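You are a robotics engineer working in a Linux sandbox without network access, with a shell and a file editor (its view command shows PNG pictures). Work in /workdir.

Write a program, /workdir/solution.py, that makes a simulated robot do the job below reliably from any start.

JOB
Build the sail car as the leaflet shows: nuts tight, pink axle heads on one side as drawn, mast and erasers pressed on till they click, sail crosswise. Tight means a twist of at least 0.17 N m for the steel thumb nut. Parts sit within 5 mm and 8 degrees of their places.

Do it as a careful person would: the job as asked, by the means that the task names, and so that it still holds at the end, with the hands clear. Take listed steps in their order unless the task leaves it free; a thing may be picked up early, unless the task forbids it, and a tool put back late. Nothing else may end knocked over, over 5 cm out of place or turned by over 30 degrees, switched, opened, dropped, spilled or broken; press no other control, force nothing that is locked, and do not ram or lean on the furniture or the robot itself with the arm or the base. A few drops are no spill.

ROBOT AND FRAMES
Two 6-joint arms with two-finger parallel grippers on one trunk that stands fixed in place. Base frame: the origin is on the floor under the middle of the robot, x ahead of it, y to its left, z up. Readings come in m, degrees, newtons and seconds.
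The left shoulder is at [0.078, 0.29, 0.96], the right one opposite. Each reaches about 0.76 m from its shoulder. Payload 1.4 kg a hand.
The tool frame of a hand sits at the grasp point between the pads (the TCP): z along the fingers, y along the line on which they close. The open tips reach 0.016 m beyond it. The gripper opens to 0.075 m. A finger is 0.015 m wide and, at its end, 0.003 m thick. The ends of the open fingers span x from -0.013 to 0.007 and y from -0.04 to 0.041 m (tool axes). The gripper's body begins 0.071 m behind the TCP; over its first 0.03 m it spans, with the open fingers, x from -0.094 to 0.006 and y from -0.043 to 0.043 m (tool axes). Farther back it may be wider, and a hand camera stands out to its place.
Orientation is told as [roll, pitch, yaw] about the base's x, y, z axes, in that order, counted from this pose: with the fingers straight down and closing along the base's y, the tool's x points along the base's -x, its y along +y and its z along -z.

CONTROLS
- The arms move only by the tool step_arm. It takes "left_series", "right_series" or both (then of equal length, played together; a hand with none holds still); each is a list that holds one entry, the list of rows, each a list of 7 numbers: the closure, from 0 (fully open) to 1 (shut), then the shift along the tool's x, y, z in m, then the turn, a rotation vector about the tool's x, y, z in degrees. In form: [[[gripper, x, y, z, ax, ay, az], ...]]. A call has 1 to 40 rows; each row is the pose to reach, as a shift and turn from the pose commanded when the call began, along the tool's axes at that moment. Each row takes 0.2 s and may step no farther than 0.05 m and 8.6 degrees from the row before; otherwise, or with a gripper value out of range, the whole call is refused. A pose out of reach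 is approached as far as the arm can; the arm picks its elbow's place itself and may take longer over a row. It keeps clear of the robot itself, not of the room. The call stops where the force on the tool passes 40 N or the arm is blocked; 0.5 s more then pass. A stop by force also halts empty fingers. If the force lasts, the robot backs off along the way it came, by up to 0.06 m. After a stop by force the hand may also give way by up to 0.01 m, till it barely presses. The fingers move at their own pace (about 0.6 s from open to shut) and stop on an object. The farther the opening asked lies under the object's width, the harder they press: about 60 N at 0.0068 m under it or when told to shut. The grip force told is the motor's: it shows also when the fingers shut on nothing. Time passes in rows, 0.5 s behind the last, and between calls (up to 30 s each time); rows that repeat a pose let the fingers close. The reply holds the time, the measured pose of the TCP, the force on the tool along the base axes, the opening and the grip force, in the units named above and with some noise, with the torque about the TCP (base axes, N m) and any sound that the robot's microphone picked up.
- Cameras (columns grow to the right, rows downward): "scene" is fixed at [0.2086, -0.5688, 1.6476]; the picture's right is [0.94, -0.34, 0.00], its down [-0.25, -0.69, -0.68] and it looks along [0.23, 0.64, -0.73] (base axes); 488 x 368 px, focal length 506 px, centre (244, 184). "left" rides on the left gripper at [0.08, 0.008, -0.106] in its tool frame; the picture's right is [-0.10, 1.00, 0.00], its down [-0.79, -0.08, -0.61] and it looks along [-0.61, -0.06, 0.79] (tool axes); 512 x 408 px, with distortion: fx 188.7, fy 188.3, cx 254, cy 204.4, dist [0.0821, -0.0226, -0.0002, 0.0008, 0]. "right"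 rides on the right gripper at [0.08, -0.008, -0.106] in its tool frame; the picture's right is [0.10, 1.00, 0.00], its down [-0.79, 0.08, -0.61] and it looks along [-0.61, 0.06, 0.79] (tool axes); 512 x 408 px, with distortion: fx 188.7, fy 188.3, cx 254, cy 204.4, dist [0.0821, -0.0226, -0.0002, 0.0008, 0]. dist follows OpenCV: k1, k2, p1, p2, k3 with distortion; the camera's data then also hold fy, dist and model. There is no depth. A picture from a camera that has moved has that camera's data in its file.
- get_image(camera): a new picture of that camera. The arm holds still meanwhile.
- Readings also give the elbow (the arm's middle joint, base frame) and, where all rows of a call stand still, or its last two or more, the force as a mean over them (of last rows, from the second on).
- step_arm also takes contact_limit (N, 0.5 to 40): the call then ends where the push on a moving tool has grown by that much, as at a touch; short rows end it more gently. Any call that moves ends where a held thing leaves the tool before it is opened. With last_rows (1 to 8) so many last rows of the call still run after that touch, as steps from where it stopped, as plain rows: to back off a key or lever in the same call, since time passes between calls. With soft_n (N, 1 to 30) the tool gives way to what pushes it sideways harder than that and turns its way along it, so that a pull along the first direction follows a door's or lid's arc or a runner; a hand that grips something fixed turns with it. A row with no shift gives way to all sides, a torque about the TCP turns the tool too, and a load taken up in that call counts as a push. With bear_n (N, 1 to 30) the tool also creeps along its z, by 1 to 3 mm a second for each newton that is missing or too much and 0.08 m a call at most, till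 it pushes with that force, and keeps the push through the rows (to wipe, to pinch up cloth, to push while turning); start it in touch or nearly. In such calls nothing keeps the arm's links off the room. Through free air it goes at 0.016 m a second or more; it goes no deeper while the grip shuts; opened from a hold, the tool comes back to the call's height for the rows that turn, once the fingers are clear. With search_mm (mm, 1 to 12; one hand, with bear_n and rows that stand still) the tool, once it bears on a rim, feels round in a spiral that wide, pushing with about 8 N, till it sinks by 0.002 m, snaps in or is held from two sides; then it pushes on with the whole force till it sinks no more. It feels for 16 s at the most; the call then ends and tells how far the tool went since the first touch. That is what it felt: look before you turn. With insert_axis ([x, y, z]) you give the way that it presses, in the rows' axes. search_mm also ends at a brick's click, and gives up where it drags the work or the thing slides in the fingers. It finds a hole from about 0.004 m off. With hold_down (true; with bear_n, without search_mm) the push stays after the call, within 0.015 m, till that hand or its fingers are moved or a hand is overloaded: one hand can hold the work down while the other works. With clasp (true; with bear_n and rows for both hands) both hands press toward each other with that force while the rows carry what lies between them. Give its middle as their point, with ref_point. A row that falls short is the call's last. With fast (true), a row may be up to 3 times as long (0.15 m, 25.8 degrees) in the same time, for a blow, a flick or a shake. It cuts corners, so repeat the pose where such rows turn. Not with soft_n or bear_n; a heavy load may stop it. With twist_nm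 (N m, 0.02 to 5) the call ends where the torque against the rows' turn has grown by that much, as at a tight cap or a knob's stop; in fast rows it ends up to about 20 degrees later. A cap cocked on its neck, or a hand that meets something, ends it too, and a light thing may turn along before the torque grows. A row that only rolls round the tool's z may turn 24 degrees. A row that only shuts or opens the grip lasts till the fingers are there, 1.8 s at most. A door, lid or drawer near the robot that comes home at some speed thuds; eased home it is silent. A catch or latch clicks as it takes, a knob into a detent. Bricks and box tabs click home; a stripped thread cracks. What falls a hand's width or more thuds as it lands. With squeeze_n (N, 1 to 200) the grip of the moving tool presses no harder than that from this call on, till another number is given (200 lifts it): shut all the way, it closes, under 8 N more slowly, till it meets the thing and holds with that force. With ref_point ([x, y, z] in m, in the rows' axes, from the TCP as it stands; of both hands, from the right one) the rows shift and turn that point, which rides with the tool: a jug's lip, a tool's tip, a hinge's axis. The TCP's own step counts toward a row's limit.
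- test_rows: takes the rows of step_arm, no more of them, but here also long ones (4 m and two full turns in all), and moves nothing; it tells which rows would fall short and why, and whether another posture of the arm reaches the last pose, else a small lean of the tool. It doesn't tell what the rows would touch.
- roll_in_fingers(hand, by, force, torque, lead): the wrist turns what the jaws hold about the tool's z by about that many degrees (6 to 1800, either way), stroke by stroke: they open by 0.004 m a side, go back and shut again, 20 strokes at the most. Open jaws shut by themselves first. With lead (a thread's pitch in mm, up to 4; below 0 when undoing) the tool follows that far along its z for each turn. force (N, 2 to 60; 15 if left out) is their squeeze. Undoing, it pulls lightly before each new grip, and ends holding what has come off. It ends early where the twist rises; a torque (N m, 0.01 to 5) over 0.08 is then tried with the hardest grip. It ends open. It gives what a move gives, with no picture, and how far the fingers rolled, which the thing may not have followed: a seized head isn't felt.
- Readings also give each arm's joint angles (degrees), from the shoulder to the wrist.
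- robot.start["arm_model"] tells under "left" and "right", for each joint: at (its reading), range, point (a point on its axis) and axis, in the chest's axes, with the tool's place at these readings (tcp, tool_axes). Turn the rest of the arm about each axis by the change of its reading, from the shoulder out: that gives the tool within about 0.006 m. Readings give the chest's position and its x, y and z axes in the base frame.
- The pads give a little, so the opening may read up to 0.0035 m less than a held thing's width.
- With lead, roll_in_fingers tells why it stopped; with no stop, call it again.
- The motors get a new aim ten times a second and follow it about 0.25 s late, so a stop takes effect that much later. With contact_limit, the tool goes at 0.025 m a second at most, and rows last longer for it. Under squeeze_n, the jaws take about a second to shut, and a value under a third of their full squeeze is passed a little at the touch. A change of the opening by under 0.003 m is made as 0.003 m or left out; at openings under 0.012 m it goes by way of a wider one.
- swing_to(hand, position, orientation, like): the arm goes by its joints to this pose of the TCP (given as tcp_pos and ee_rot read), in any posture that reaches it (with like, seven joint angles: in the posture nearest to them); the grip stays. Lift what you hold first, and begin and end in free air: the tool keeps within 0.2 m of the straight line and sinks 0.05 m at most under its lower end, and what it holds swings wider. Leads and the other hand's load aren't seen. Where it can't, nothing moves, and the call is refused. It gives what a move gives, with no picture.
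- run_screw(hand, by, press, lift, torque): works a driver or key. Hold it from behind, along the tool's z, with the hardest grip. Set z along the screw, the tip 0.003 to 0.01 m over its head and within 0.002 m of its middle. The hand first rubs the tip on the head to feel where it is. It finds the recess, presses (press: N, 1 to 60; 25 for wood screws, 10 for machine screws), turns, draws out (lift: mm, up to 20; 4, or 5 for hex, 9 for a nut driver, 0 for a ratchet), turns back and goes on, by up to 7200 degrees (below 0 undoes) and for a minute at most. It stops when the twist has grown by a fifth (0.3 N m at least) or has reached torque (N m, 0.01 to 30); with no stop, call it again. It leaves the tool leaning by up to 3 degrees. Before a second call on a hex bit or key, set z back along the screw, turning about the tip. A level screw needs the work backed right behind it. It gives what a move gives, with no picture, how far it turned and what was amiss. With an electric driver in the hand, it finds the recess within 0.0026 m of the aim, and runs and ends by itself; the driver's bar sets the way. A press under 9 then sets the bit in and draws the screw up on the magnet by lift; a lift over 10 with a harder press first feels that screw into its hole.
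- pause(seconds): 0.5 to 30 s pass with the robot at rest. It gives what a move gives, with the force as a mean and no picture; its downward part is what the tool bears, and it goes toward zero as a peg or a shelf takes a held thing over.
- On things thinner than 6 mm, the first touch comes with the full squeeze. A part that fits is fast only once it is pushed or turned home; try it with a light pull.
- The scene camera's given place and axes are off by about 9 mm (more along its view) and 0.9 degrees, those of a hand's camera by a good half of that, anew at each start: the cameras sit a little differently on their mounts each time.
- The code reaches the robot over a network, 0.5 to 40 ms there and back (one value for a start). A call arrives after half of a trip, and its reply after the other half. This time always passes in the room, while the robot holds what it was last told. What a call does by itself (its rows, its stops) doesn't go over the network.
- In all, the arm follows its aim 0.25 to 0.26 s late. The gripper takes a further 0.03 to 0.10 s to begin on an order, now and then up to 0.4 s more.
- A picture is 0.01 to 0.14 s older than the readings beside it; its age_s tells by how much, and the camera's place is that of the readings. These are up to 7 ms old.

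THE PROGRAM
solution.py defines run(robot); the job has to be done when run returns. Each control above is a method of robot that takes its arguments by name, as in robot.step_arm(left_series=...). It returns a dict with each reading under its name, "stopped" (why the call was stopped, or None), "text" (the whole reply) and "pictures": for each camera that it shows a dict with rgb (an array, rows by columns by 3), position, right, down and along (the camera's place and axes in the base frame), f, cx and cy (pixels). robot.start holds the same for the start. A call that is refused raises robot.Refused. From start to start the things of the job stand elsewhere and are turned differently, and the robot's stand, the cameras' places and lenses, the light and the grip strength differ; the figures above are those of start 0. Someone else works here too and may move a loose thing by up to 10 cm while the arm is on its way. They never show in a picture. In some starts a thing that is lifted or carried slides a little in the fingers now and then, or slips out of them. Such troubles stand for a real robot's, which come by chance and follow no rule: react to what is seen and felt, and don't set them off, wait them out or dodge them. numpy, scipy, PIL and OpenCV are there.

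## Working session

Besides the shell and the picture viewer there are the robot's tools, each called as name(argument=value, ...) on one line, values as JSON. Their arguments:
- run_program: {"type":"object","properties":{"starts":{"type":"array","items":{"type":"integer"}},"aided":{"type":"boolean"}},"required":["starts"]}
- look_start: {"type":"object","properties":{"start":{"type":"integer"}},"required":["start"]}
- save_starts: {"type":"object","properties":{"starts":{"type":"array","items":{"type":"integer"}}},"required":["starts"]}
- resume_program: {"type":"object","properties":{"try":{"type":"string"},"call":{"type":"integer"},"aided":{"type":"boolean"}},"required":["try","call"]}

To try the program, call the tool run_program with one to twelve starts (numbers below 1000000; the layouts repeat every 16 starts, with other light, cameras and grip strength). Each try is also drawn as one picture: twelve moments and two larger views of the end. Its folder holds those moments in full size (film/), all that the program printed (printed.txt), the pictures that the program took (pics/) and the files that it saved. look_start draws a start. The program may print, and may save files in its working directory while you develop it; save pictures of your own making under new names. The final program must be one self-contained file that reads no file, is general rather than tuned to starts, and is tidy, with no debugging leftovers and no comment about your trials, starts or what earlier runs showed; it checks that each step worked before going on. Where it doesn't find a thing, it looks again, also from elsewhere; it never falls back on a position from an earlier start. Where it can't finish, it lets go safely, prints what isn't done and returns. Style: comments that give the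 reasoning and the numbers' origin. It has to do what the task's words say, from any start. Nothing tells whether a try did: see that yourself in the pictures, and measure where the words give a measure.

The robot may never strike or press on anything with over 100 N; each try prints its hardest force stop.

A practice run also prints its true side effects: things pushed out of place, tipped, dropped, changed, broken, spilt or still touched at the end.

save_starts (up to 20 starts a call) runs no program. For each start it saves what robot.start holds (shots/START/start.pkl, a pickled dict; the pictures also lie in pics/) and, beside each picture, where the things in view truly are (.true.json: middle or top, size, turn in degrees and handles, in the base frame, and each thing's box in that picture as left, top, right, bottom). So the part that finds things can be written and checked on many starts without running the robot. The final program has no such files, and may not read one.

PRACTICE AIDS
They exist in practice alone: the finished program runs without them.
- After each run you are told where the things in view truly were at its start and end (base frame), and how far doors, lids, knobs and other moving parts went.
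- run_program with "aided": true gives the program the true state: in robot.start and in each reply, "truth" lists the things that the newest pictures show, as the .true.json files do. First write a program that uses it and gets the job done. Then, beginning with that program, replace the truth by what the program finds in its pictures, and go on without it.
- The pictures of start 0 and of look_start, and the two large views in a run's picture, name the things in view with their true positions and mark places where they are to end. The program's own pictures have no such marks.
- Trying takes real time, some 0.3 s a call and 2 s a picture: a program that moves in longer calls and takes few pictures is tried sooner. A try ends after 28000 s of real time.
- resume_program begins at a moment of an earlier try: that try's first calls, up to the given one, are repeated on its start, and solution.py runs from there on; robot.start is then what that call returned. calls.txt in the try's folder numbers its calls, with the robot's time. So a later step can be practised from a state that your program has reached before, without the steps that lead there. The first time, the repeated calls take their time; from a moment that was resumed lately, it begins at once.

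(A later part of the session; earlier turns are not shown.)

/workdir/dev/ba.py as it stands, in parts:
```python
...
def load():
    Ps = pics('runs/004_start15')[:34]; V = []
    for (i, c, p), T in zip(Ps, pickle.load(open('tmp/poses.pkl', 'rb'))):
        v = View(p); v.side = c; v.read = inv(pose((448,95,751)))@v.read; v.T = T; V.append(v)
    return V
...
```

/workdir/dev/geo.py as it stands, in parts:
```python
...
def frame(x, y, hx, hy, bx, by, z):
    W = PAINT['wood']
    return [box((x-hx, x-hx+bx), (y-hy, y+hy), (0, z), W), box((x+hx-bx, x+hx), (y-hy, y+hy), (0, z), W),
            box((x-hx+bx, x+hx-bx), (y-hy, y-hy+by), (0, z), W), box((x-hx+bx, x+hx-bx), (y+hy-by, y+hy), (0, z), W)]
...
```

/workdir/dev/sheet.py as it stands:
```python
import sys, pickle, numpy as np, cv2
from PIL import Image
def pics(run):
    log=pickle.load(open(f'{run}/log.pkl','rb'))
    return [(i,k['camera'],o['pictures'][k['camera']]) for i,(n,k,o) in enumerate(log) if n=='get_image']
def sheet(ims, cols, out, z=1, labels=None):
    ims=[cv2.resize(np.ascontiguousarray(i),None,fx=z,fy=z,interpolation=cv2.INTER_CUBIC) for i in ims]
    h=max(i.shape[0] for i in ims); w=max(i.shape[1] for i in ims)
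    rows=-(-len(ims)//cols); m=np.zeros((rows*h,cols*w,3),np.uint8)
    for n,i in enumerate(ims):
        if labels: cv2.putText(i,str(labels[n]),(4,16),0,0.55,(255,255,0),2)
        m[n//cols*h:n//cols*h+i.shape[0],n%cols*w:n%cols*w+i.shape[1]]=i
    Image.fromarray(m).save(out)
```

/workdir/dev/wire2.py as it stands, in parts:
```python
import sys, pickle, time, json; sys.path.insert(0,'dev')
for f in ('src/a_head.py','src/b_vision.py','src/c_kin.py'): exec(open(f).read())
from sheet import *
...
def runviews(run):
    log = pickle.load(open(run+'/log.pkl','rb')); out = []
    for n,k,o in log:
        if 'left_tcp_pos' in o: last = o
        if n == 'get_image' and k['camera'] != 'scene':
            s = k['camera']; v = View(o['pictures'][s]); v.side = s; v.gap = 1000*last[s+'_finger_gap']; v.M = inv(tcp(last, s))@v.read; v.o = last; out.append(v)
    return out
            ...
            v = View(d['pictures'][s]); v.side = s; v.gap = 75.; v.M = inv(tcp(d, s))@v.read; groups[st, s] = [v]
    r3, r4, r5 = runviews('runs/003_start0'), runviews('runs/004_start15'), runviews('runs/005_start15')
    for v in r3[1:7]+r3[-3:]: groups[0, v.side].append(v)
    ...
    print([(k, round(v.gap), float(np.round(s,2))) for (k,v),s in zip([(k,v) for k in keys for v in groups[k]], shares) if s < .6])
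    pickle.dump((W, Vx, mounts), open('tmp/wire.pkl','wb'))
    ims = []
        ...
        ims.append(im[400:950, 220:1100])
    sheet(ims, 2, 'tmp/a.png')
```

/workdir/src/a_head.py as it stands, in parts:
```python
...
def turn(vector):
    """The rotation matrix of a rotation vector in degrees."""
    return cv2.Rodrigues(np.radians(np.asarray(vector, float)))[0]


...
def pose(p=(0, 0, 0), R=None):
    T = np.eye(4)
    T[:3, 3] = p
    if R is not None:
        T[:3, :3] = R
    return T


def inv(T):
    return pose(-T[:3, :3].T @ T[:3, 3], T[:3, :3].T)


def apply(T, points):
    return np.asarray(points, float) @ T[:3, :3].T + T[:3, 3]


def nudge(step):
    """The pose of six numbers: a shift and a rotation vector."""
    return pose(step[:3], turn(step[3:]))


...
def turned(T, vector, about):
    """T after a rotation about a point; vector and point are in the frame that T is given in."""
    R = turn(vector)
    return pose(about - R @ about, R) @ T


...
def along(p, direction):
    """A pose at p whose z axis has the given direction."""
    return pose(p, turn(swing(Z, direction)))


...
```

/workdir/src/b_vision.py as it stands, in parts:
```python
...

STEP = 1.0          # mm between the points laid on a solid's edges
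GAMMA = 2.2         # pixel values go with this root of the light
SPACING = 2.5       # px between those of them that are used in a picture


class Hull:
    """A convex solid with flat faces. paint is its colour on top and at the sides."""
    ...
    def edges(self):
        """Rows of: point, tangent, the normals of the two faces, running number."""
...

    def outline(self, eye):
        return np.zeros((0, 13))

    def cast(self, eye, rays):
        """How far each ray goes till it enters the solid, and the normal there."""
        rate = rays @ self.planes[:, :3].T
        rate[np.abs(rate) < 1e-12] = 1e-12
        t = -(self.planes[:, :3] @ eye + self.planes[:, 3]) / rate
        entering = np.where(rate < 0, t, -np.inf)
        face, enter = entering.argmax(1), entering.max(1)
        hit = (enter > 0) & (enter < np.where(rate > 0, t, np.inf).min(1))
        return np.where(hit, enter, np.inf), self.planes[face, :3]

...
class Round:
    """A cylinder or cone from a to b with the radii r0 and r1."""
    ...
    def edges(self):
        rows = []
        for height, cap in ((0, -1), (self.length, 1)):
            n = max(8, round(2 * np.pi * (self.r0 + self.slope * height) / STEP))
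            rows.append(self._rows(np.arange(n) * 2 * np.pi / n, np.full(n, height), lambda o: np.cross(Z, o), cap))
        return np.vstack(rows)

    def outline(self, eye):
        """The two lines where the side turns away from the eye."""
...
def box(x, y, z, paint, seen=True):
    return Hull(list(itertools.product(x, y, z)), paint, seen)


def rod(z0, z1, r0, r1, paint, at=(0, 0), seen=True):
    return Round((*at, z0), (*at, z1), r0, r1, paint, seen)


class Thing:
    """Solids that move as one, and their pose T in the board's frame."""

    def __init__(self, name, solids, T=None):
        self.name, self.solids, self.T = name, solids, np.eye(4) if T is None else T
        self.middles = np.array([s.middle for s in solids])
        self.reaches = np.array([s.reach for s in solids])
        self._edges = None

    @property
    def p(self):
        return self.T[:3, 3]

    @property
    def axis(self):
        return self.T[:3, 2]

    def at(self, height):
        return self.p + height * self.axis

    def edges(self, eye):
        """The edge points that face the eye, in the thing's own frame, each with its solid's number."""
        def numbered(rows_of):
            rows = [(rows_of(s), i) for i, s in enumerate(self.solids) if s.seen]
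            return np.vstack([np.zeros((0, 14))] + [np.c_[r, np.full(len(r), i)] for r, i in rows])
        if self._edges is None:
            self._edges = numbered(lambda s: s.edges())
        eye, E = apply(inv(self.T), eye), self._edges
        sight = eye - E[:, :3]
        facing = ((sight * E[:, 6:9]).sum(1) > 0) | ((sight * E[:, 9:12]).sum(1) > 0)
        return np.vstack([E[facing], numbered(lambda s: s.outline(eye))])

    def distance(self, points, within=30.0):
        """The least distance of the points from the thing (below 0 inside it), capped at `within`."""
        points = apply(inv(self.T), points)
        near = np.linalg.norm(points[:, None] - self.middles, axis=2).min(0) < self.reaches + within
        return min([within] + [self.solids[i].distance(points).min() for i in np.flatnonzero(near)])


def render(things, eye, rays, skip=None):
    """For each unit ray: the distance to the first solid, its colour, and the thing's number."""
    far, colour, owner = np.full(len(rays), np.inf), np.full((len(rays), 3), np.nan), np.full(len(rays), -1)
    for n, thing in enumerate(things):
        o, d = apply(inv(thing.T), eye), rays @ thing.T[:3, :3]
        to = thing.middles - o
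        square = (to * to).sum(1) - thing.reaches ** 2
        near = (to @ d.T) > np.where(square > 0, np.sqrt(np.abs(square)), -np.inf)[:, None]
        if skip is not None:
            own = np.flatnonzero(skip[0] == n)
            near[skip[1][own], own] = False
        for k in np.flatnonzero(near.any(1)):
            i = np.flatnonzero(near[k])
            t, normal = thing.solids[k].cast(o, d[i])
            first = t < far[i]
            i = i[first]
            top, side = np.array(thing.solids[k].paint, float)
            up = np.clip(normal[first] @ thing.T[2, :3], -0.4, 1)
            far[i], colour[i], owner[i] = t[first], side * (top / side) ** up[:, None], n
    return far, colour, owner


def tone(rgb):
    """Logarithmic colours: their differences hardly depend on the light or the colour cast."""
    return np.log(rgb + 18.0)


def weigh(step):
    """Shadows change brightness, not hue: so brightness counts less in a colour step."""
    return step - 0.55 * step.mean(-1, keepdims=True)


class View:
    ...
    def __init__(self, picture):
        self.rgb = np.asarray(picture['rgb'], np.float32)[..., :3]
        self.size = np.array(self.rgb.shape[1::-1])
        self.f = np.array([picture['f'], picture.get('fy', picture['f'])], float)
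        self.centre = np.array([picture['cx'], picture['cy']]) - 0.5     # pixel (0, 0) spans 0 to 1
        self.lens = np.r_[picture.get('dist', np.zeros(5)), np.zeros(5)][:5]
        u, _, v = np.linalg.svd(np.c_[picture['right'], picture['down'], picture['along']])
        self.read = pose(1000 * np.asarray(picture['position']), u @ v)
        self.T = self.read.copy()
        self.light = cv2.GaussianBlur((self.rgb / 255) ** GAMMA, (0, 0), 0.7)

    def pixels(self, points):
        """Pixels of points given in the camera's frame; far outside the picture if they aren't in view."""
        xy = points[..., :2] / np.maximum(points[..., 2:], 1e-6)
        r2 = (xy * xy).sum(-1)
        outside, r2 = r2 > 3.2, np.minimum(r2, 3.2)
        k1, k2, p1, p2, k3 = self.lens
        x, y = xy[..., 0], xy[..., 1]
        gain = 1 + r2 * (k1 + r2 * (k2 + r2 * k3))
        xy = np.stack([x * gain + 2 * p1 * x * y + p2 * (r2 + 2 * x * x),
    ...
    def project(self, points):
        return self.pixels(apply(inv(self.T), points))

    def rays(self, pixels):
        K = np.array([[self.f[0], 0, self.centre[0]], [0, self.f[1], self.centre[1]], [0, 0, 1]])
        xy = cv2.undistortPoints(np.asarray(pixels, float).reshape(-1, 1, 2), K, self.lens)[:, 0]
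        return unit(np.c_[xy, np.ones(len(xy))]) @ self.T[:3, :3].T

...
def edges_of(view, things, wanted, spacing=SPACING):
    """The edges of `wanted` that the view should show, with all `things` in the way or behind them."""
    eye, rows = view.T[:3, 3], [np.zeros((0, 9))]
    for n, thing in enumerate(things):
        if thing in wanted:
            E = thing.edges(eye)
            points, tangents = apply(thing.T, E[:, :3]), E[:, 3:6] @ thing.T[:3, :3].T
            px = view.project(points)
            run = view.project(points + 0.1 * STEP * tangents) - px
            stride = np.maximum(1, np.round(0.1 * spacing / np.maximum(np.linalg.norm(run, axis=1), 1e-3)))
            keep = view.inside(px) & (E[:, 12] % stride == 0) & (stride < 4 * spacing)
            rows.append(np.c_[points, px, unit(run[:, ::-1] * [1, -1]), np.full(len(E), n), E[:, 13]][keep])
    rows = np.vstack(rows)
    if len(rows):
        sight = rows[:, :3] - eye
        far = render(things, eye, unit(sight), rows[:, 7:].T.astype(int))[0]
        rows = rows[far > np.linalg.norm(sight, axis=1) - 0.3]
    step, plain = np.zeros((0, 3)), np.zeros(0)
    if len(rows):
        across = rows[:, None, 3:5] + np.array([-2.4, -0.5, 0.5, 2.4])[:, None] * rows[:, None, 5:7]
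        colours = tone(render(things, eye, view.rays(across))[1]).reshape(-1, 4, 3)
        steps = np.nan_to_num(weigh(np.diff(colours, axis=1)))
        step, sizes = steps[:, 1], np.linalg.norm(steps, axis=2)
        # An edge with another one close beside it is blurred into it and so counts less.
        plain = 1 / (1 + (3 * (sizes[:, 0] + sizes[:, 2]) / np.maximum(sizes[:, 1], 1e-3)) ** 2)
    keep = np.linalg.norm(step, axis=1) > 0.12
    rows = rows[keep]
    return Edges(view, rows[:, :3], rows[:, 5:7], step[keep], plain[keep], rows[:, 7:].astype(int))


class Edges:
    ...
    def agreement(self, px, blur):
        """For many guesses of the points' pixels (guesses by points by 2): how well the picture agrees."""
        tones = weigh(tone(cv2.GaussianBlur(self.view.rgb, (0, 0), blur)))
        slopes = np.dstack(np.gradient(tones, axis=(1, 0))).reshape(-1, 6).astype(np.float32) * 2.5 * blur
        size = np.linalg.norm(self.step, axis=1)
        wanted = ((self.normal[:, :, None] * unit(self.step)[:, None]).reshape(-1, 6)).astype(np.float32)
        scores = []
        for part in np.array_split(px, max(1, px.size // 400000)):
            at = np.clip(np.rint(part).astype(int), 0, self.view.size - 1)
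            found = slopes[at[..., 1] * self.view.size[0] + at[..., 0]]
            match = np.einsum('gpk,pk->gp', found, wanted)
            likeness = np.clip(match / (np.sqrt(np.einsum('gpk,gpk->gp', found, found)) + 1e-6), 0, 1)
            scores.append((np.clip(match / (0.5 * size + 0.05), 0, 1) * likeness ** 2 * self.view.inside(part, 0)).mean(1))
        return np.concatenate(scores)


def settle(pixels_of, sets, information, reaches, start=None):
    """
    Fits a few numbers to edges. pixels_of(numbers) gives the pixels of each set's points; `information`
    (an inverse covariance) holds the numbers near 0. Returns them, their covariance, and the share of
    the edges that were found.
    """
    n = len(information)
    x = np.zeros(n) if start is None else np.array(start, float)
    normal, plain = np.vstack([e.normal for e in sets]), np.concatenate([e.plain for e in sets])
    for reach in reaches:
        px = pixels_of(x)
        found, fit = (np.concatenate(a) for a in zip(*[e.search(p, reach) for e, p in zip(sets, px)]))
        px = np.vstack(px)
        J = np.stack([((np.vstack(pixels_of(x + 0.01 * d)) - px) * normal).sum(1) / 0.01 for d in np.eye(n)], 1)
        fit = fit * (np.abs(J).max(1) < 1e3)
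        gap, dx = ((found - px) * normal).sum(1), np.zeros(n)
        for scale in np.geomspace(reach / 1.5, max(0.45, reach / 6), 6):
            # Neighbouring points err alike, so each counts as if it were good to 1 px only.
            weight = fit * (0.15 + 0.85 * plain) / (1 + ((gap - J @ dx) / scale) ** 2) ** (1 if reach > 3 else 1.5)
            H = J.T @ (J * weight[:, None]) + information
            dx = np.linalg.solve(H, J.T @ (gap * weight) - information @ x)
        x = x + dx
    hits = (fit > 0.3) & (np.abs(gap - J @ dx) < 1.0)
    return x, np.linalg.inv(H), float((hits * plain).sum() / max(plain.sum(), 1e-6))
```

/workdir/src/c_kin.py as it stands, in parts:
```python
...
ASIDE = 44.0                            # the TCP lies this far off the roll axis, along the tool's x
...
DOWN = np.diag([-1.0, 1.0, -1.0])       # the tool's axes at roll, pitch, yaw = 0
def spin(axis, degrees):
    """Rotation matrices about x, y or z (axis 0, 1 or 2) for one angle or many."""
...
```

```bash
cd /workdir
python - <<'EOF'
s=open('src/b_vision.py').read()
old=s[s.index("class Thing:"):s.index("    @property\n    def p(self)")]
new='''class Thing:
    """Solids that move as one, and their pose T in the board's frame."""

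    def __init__(self, name, solids, T=None):
        self.name, self.solids, self.T = name, solids, np.eye(4) if T is None else T
        self.middles = np.array([s.middle for s in solids])
        self.reaches = np.array([s.reach for s in solids])
        frames = [s.wire() for s in solids]
        self.wire = np.vstack(frames)
        self.lows, self.highs = np.array([f.min(0) for f in frames]), np.array([f.max(0) for f in frames])
        self.low, self.high = self.lows.min(0), self.highs.max(0)
        self.middle, self.reach = (self.low + self.high) / 2, np.linalg.norm(self.high - self.low) / 2
        self._edges = None

'''
s=s.replace(old,new)
old=s[s.index("    def distance(self, points, within=30.0)"):s.index("def render(")]
new='''    @property
    def centre(self):
        return apply(self.T, self.middle)

    def distance(self, points, within):
        """The least distance of the points from the thing (below 0 inside it), capped at `within`."""
        points = (points - self.p) @ self.T[:3, :3]
        points = points[((points > self.low - within) & (points < self.high + within)).all(1)]
        if not len(points):
            return within
        near = ((self.lows < points.max(0) + within) & (self.highs > points.min(0) - within)).all(1)
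        return min([within] + [self.solids[i].distance(points).min() for i in np.flatnonzero(near)])


def clearance(these, those, within):
    """The least gap between two groups of things, capped at `within`. Convex solids can only meet with an edge."""
    centres, reaches = np.array([b.centre for b in those]).reshape(-1, 3), np.array([b.reach for b in those])
    gap = within
    for a in these:
        wire = apply(a.T, a.wire)
        for i in np.flatnonzero(np.linalg.norm(centres - a.centre, axis=1) < reaches + a.reach + within):
            b = those[i]
            gap = min(gap, b.distance(wire, within), a.distance(apply(b.T, b.wire), within))
            if gap < -3:
                return gap
    return gap


'''
s=s.replace(old,new)
s=s.replace('''    def outline(self, eye):
        return np.zeros((0, 13))
''','''    def outline(self, eye):
        return np.zeros((0, 13))

    def wire(self):
        """Points on the edges, for telling how near other things come."""
        rows = self.edges()
        return np.vstack([self.corners, rows[rows[:, 12] % (4 if self.reach < 100 else 12) == 0, :3]])
''')
s=s.replace('''    def cast(self, eye, rays):
        o, d, k = apply''','''    def wire(self):
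        """Rings of points, for telling how near other things come."""
        around = np.linspace(0, 2 * np.pi, 8 if self.r0 < 9 else 16, endpoint=False)
        heights = np.linspace(0, self.length, 2 + int(self.length / max(8, self.r0)))
        return apply(self.frame, [[(self.r0 + self.slope * h) * np.cos(a), (self.r0 + self.slope * h) * np.sin(a), h]
                                  for h in heights for a in around])

    def cast(self, eye, rays):
        o, d, k = apply''')
s=s.replace('''        colours = tone(render(things, eye, view.rays(across))[1]).reshape(-1, 4, 3)
        steps = np.nan_to_num(weigh(np.diff(colours, axis=1)))
''','''        steps = weigh(np.diff(tone(render(things, eye, view.rays(across))[1]).reshape(-1, 4, 3), axis=1))
''')
s=s.replace("np.full((len(rays), 3), np.nan), np.full(len(rays), -1)","np.tile(BEYOND, (len(rays), 1)), np.full(len(rays), -1)")
s=s.replace("SPACING = 2.5 ","BEYOND = np.array([150.0, 160, 160])     # walls, floor and leaflet are all light and greyish\nSPACING = 2.5 ")
s=s.replace("STEP = 1.0          # mm between the points laid on a solid's edges\nGAMMA = 2.2         # pixel values go with this root of the light\nBEYOND = np.array([150.0, 160, 160])     # walls, floor and leaflet are all light and greyish\nSPACING = 2.5       # px between those of them that are used in a picture\n",
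"STEP = 1.0          # mm between the points laid on a solid's edges\nSPACING = 2.5       # px between those of them that are used in a picture\nGAMMA = 2.2         # pixel values go with this root of the light\nBEYOND = np.array([150.0, 160, 160])    # walls, floor and leaflet are all light and greyish\n")
s=s.replace('''    (an inverse covariance) holds the numbers near 0. Returns them, their covariance, and the share of
    the edges that were found.''','''    (an inverse covariance) holds the numbers near 0. Returns them, their covariance, and for each point
    whether its edge was found where the fit puts it.''')
s=s.replace('''    hits = (fit > 0.3) & (np.abs(gap - J @ dx) < 1.0)
    return x, np.linalg.inv(H), float((hits * plain).sum() / max(plain.sum(), 1e-6))''','''    return x, np.linalg.inv(H), (fit > 0.3) & (np.abs(gap - J @ dx) < 1.0)''')
# cache slopes per view
s=s.replace('''        tones = weigh(tone(cv2.GaussianBlur(self.view.rgb, (0, 0), blur)))
        slopes = np.dstack(np.gradient(tones, axis=(1, 0))).reshape(-1, 6).astype(np.float32) * 2.5 * blur
        size = np.linalg.norm(self.step, axis=1)
''','''        slopes, size = self.view.slopes(blur), np.linalg.norm(self.step, axis=1)
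''')
s=s.replace('''        self.light = cv2.GaussianBlur((self.rgb / 255) ** GAMMA, (0, 0), 0.7)
''','''        self.light = cv2.GaussianBlur((self.rgb / 255) ** GAMMA, (0, 0), 0.7)
        self._slopes = {}

    def slopes(self, blur):
        """Each pixel's colour steps to the right and downward, in the picture blurred by so many px."""
        if blur not in self._slopes:
            tones = weigh(tone(cv2.GaussianBlur(self.rgb, (0, 0), blur)))
            self._slopes[blur] = np.dstack(np.gradient(tones, axis=(1, 0))).reshape(-1, 6) * np.float32(2.5 * blur)
        return self._slopes[blur]
''')
open('src/b_vision.py','w').write(s)
EOF
cat > src/d_kit.py <<'EOF'


# ---------------------------------------------------------------------------------------------
# The kit. Its sizes were measured in close-up pictures. The board's frame has its origin in the
# middle of the board's top, x toward the car's nose, y to the car's left and z up.
# ---------------------------------------------------------------------------------------------

# Colours as they look on a face that points up and on one that points sideways.
SLATE, TABLE = ((85, 115, 135), (70, 60, 45)), ((175, 175, 135), (105, 105, 80))
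PLY, GROOVE = ((190, 190, 155), (65, 60, 40)), ((120, 120, 100), (70, 65, 45))
WOOD, CORK = ((140, 115, 80), (65, 50, 30)), ((130, 115, 80), (85, 75, 50))
STEEL, HOLE = ((170, 180, 190), (100, 110, 120)), ((35, 35, 30), (30, 30, 25))
TYRE, BLUE = ((170, 185, 165), (105, 120, 105)), ((30, 60, 140), (20, 40, 95))
GREEN, YELLOW = ((55, 160, 95), (25, 90, 45)), ((185, 175, 55), (130, 120, 30))
PINK, CEDAR = ((185, 130, 185), (130, 85, 130)), ((185, 175, 130), (140, 125, 90))
PURPLE, WHITE = ((100, 60, 160), (65, 35, 110)), ((195, 210, 215), (125, 135, 135))
RED, ORANGE = ((160, 50, 50), (115, 35, 35)), ((205, 125, 45), (140, 80, 25))
GREY = ((55, 62, 66), (35, 40, 40))

TABLE_TOP = -11.0           # the board is 11 mm thick
BOARD_HEIGHT = 751.0        # of its top, over the floor
CHASSIS_TOP, DECK_TOP, STUD_TOP = 32.0, 40.0, 52.0
STUD_X, AXLE_X, MAST_X = 28.0, 58.0, 102.5
WHEEL_Y, WHEEL_RADIUS, HUB_HALF = 47.5, 25.5, 10.8
AXLE_LENGTH, HEAD_LENGTH, MAST_LENGTH, COLLAR_TOP = 159.0, 14.0, 162.0, 60.0
NUT_HEIGHT, ERASER_LENGTH, SAIL_HEIGHT = 14.0, 37.0, 75.0
WHEEL_STORES = ((0, 190), (0, 270), (-25, -190), (-25, -270))
HUB_STORES = ((50, -190), (50, -270))
AXLE_STORES = (-120, 120)


def fence(x, y, half_x, half_y, bar, height):
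    """Four low bars round a part's place."""
    x0, x1, y0, y1, z = x - half_x, x + half_x, y - half_y, y + half_y, (0, height)
    return [box((x0, x0 + bar), (y0, y1), z, WOOD), box((x1 - bar, x1), (y0, y1), z, WOOD),
            box((x0 + bar, x1 - bar), (y0, y0 + bar), z, WOOD), box((x0 + bar, x1 - bar), (y1 - bar, y1), z, WOOD)]


def make_board():
    """The board with its label, the chassis' cradle, and the holders of the other parts."""
    solids = [box((-150, 150), (-350, 350), (TABLE_TOP, 0), SLATE), box((-145, -131), (-60, 60), (0, 0.2), WHITE),
              box((-97.6, -85.7), (-24, 24), (0, 22), WOOD), box((121, 132.6), (-24, 24), (0, 22), WOOD),
              box((-85.7, 121), (-24, 24), (0, 14), WOOD), box((107.3, 132.7), (-182.7, -157.3), (0, 22), WOOD),
              rod(0, 7.4, 4.7, 4.7, WOOD, (125, 105))]
    for s in (-1, 1):
        solids.append(box((-25.8, 25.8), (s * 35.8, s * 45.4), (0, 26), WOOD))
        solids.append(box((-145, -85), (-255 + s * 46, -255 + s * 53.7), (0, 8), WOOD))
        for x in (-AXLE_X, AXLE_X):
            solids += fence(x, s * WHEEL_Y, 22, 11.7, 3.3, 5.8)
    for x, y in WHEEL_STORES:
        solids += fence(x, y, 22, 12, 3.1, 5.8)
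    for x, y in HUB_STORES:
        solids += fence(x, y, 12, 23.1, 3.2, 3.2)
    for x, y in itertools.product(AXLE_STORES, (205, 285)):
        for x0, x1, top in ((-14, -5.6, 16.7), (-5.6, 5.6, 12), (5.6, 14, 16.7)):
            solids.append(box((x + x0, x + x1), (y - 3.8, y + 3.8), (0, top), WOOD))
    return Thing('board', solids)


def make_table():
    """The table round the board, and the room taken by the leaflet that leans back behind the board."""
    leaflet = [(x + 0.75 * (z - TABLE_TOP), y, z) for x in (180, 230) for y in (-400, 400) for z in (TABLE_TOP, 260)]
    return Thing('table', [box((-195, 400), (-480, 480), (TABLE_TOP - 25, TABLE_TOP), TABLE, False),
                           Hull(leaflet, (BEYOND, BEYOND), False)])


def make_chassis():
    width, height, a, b = (-35, 35), (14.5, CHASSIS_TOP), AXLE_X - 5.8, AXLE_X + 5.8
    solids = [box(x, width, height, PLY) for x in ((-85, -b), (-a, a), (b, 85))]
    solids += [box((85, 120), (-20, 20), height, PLY), rod(31, CHASSIS_TOP + 0.05, 5.75, 5.75, HOLE, (MAST_X, 0))]
    for s in (-1, 1):
        solids += [box((s * a, s * b), width, (14.5, 21), GROOVE), rod(CHASSIS_TOP, STUD_TOP, 3, 3, STEEL, (s * STUD_X, 0))]
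    return Thing('chassis', solids)


def spins(step, flips=False):
    """Turns about a part's own z, so many degrees apart; with `flips` also with that axis reversed."""
    turns = [pose(R=spin(2, a)) for a in np.arange(0, 360, step)]
    return np.array(turns + [pose(R=spin(0, 180)) @ T for T in turns if flips])


def grasp(point, pitch, depth, frame=np.eye(3)):
    """
    A tool pose in a part's frame. The fingers close along the frame's y and come down its z, pitched about
    y. The part's `point` lies between the pads, `depth` from their tips and in the middle of their width.
    """
    R = frame @ spin(1, -pitch) @ DOWN
    return pose(point - R @ [1 - 0.3 * max(depth - 6, 0), 0, TIP - depth], R)


class Part(Thing):
    """
    A loose part. likes: the poses in which it looks the same. grasps: rows of (tool pose, width between the
    pads, cost). squeeze: in N. rests: how it can lie on a flat top. way_out: the lift that frees it.
    """

    def __init__(self, name, solids, T, likes, grasps, squeeze, rests, way_out=20.0):
        super().__init__(name, solids, T)
        self.likes, self.squeeze, self.rests, self.way_out = likes, squeeze, rests, way_out
        self.grasps, self.widths, self.costs = (np.array(column) for column in zip(*grasps))
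        self.round = len(likes) > 4
        self.known = T is not None


def make_deck():
    solids = [box((-80, 80), (-28, 28), (-4, 4), GREEN)]
    solids += [rod(-4.05, 4.05, 4.3, 4.3, HOLE, (x, 0)) for x in (-STUD_X, STUD_X)]
    grasps = [(grasp(0 * Z, pitch, depth), 56, abs(depth - 3) / 2)
              for pitch in range(-45, 46, 5) for depth in (0, 1, 2, 3)]
    return Part('deck', solids, pose((-115, -255, 12), spin(2, 90)), spins(180, True), grasps, 25, [pose(4 * Z)])


def make_nut():
    half = NUT_HEIGHT / 2
    solids = [rod(-half, half, 11.85, 11.85, STEEL), rod(-half - 0.05, half + 0.05, 3.5, 3.5, HOLE)]
    grasps = [(grasp(0 * Z, pitch, depth), 23.5, (5 - depth) / 2) for pitch in range(-60, 61, 5) for depth in (1, 2, 3, 4)]
    return Part('nut', solids, None, spins(10, True), grasps, 20, [pose(half * Z), along(11.7 * Z, X)])


def make_wheel(x, y):
    solids = [rod(-5.9, 5.9, WHEEL_RADIUS, WHEEL_RADIUS, TYRE), rod(-6, 6, 24.7, 24.7, BLUE),
              rod(-HUB_HALF, HUB_HALF, 9.3, 9.3, CORK), rod(-HUB_HALF - 0.05, HUB_HALF + 0.05, 6.3, 6.3, HOLE)]
    # By the faces, between the rim and the hub; a wheel that has fallen over only by the tyre.
    grasps = [(grasp(19 * Y, pitch, 5, spin(0, -90)), 12, (pitch / 30) ** 2) for pitch in range(-40, 41, 10)]
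    grasps += [(grasp(0 * Z, pitch, 4), 51, 6) for pitch in range(-60, 61, 10)]
    rests = [along(WHEEL_RADIUS * Z, X), pose(12.8 * Z, spin(1, 16))]
    return Part('wheel', solids, along((x, y, WHEEL_RADIUS), Y), spins(10, True), grasps, 20, rests)


def pencil(start, length, radius, paint):
    """A pencil's shaft from `start` on, its sharpened cone and its lead."""
    return [rod(start, length - 15, radius, radius, paint), rod(length - 15, length - 4.4, radius, 2.3, CEDAR),
            rod(length - 4.4, length, 2.3, 0.8, HOLE if paint is YELLOW else paint)]


def make_axle(x):
    solids = [rod(0, HEAD_LENGTH, 8.3, 8.3, PINK)] + pencil(HEAD_LENGTH, AXLE_LENGTH, 4.85, YELLOW)
    # By the head, so that it can be pushed all the way in.
    grasps = [(grasp(height * Z, pitch, depth), 16.5, abs(height - 7) / 2 + (8 - depth) / 3)
              for pitch in range(-170, 171, 10) if abs(pitch) > 40 for height in (5, 7) for depth in (5, 8)]
    return Part('axle', solids, along((x, 318.5, 17.1), -Y), spins(10), grasps, 30, [along(8.3 * Z, (1, 0, -0.025))])


def make_eraser(name, paint, T):
    """A cap eraser: its opening lies at the origin, and z runs to its closed end."""
    solids = [rod(0, 28.5, 8.3, 8.3, paint), rod(28.5, ERASER_LENGTH, 8.3, 3.8, paint), rod(-0.05, 1, 6.6, 6.6, HOLE)]
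    grasps = [(grasp(height * Z, pitch, depth), 16.5, abs(height - 20) / 4 + (6 - depth) / 2)
              for pitch in range(-150, 151, 10) for height in (16, 20) for depth in (4, 6)]
    return Part(name, solids, T, spins(10), grasps, 25, [along(8.3 * Z, X)])


def make_mast():
    solids = pencil(0, MAST_LENGTH, 5.35, PURPLE) + [rod(COLLAR_TOP - 5, COLLAR_TOP, 7.6, 7.6, TYRE)]
    # The lower the grasp, the less a slant in the fingers moves the foot.
    grasps = [(grasp(height * Z, pitch, 12), 10, height / 30)
              for pitch in range(-130, 131, 10) for height in range(40, 131, 10) if abs(height - COLLAR_TOP) > 15]
    return Part('mast', solids, pose((120, -170, 0)), spins(10), grasps, 40, [along(5.3 * Z, (1, 0, 0.04))], 35)


def make_sail():
    height = (0, SAIL_HEIGHT)
    solids = [box((-0.9, 0.9), (-45.6, 45.6), height, WHITE), rod(*height, 7.2, 7.2, WHITE),
              rod(-0.05, SAIL_HEIGHT + 0.05, 5.6, 5.6, HOLE)]
    solids += [box((-1, 1), (s * 18.8, s * 34.3), height, RED) for s in (-1, 1)]
    # By the tube, a finger on either side of the card, which lets them close up to 30 degrees askew.
    grasps = [(grasp(level * Z, pitch, 7, spin(2, 90 + skew)), 14.5, (skew / 20) ** 2)
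              for pitch in range(-100, 101, 10) for skew in range(-30, 31, 10) for level in (62, 69)]
    return Part('sail', solids, pose((120, -275, 0)), spins(180), grasps, 10, [along(7.2 * Z, X) @ pose(R=spin(1, 0))])


# ---------------------------------------------------------------------------------------------
# A hand's shape, in the tool frame of the left one; the right one is its mirror image in y.
# ---------------------------------------------------------------------------------------------

TIP = 15.5          # the fingertips reach this far beyond the TCP
FULL_GAP = 75.0

# The fingers' outline as the hand's camera sees it: the finger's side (0: the rail), and the corners.
OUTLINE = ((-1, ((7.25, -1.66, 11.77), (7.43, -6.22, -14.96), (7.77, -23.03, -56.2), (6.3, -24.52, -63.27), (-40, -24.09, -63.42))),
           (-1, ((-53.45, -1.75, -41.74), (-18.3, 0, -0.18), (-5.13, 0, 14.53), (6.95, 0, 13.65))),
           (1, ((-41.98, 25.21, -69.89), (3.92, 24.64, -70.3), (7.11, 22.29, -51.8), (7.73, 6.48, -15.38), (6.21, 2.38, 13.69))),
           (1, ((3.01, 0, 14.53), (-5.62, 0, 14.79), (-18.73, 0, 0.04), (-49.49, 1.84, -36.65))),
           (1, ((7.16, -12.2, -65.35), (6.92, -31.99, -65.25))),
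           (0, ((-0.68, -1.3, -71.55), (-0.47, -19.4, -71.66))))


def make_finger(outward):
    """A thin wedge at the tip and a thick one behind it; the pad lies in the plane y = 0."""
    waist = [(7.5, 0, -15), (7.5, 6.5, -15), (-31, 0, -15), (-31, 3, -15)]
    tip = [(x, y, TIP) for x in (7.2, -5.2) for y in (0, 2.4)]
    root = [(7.5, 23, -54), (7, 25, -70), (7, 0, -70), (-42, 25, -70), (-78, 0, -70), (-78, 3, -70)]
    return Thing('finger', [Hull(np.array(waist + end) * [1, outward, 1], GREY, False) for end in (tip, root)])


def make_palm(side):
    """The gripper's body, its motor, and the camera on its stick."""
    return Thing('palm', [box((-94, 7), (-45, 45), (-101, -69), GREY, False),
                          rod(-150, -101, 36, 36, GREY, (-ASIDE, 0), False),
                          Round((-15, 8 * side, -112), (66, 8 * side, -108), 7, 7, GREY, False),
                          box((66, 96), (8 * side - 15, 8 * side + 15), (-122, -91), GREY, False)])


def make_link(length, radius):
    return Thing('link', [rod(-radius, length + radius, radius, radius, (BEYOND, BEYOND), seen=False)])
EOF
cat > dev/t2.py <<'EOF'
__name__='x'
exec(open('dev/wire2.py').read()); exec(open('src/d_kit.py').read())
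r5 = runviews('runs/005_start15'); mounts = pickle.load(open('tmp/wire.pkl','rb'))[2]
t=time.time(); things=[make_board(), make_table(), make_chassis(), make_deck()]+[make_wheel(*p) for p in WHEEL_STORES]+[make_axle(x) for x in AXLE_STORES]+[make_mast(), make_sail()]; print(time.time()-t)
B = pose((448,95,751))
def locate(view, things, wanted):
    e = edges_of(view, things, wanted, 8); Pc = apply(inv(view.T), e.points); c = np.zeros(3)
    for span, st, blur in ((7.5, 1.5, 4), (1.5, .5, 2)):
        g = np.arange(-span, span+.01, st); W = c + np.array(list(itertools.product(g, g, g[np.abs(g) < 4.6]))); piv = np.array([0, 80, -50.])
        px = np.array([view.pixels((Pc-piv)@turn(w)+piv) for w in W]); sc = e.agreement(px, blur); c = W[sc.argmax()]
    view.T = view.T @ turned(np.eye(4), c, piv)
    for reaches in ((7, 5, 3), (3, 2, 1.5)):
        e = edges_of(view, things, wanted); Pc = apply(inv(view.T), e.points)
        x, C, hits = settle(lambda x: [view.pixels(apply(inv(nudge(x)), Pc))], [e], np.diag(1/np.array([8,8,8,3,3,3.])**2), reaches)
        view.T = view.T @ nudge(x)
    return hits.mean()
def hand(v):
    T = v.T@inv(v.M@nudge(mounts[15, v.side])); H = [make_palm(1 if v.side=='left' else -1), make_finger(-1), make_finger(1)]
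    for h, s in zip(H, (0,-1,1)): h.T = T@pose(s*v.gap/2*Y)
    return H
ims=[]
for k in (4,8,10,12):
    a, b = r5[k], r5[k+1]
    for v in (a,b): v.T = inv(B)@v.read@nudge(mounts[15,v.side]); print(v.side, locate(v, things+hand(v), things))
    im = cv2.resize(b.rgb.astype(np.uint8), None, fx=1.7, fy=1.7, interpolation=cv2.INTER_CUBIC)
    for h in hand(a):
        for p in b.project(apply(h.T, h.wire)): cv2.circle(im, tuple(np.rint((p+.5)*1.7-.5).astype(int)), 1, (255,0,0), -1)
    ims.append(im[60:]); t=time.time(); print(clearance(hand(a), hand(b)+things, 30), time.time()-t)
sheet(ims, 2, 'tmp/a.png')
EOF
python dev/t2.py
```

```text
0.05986499786376953
left 0.6779209240337628
right 0.6402502606882169
29.157168940361515 0.011493206024169922
left 0.7505592841163311
right 0.6556948798328108
30 0.011696577072143555
left 0.6441860465116279
right 0.6545454545454545
9.212539540691523 0.010671615600585938
left 0.7915094339622641
right 0.6541666666666667
-4.7493457262902155 0.010450363159179688
```

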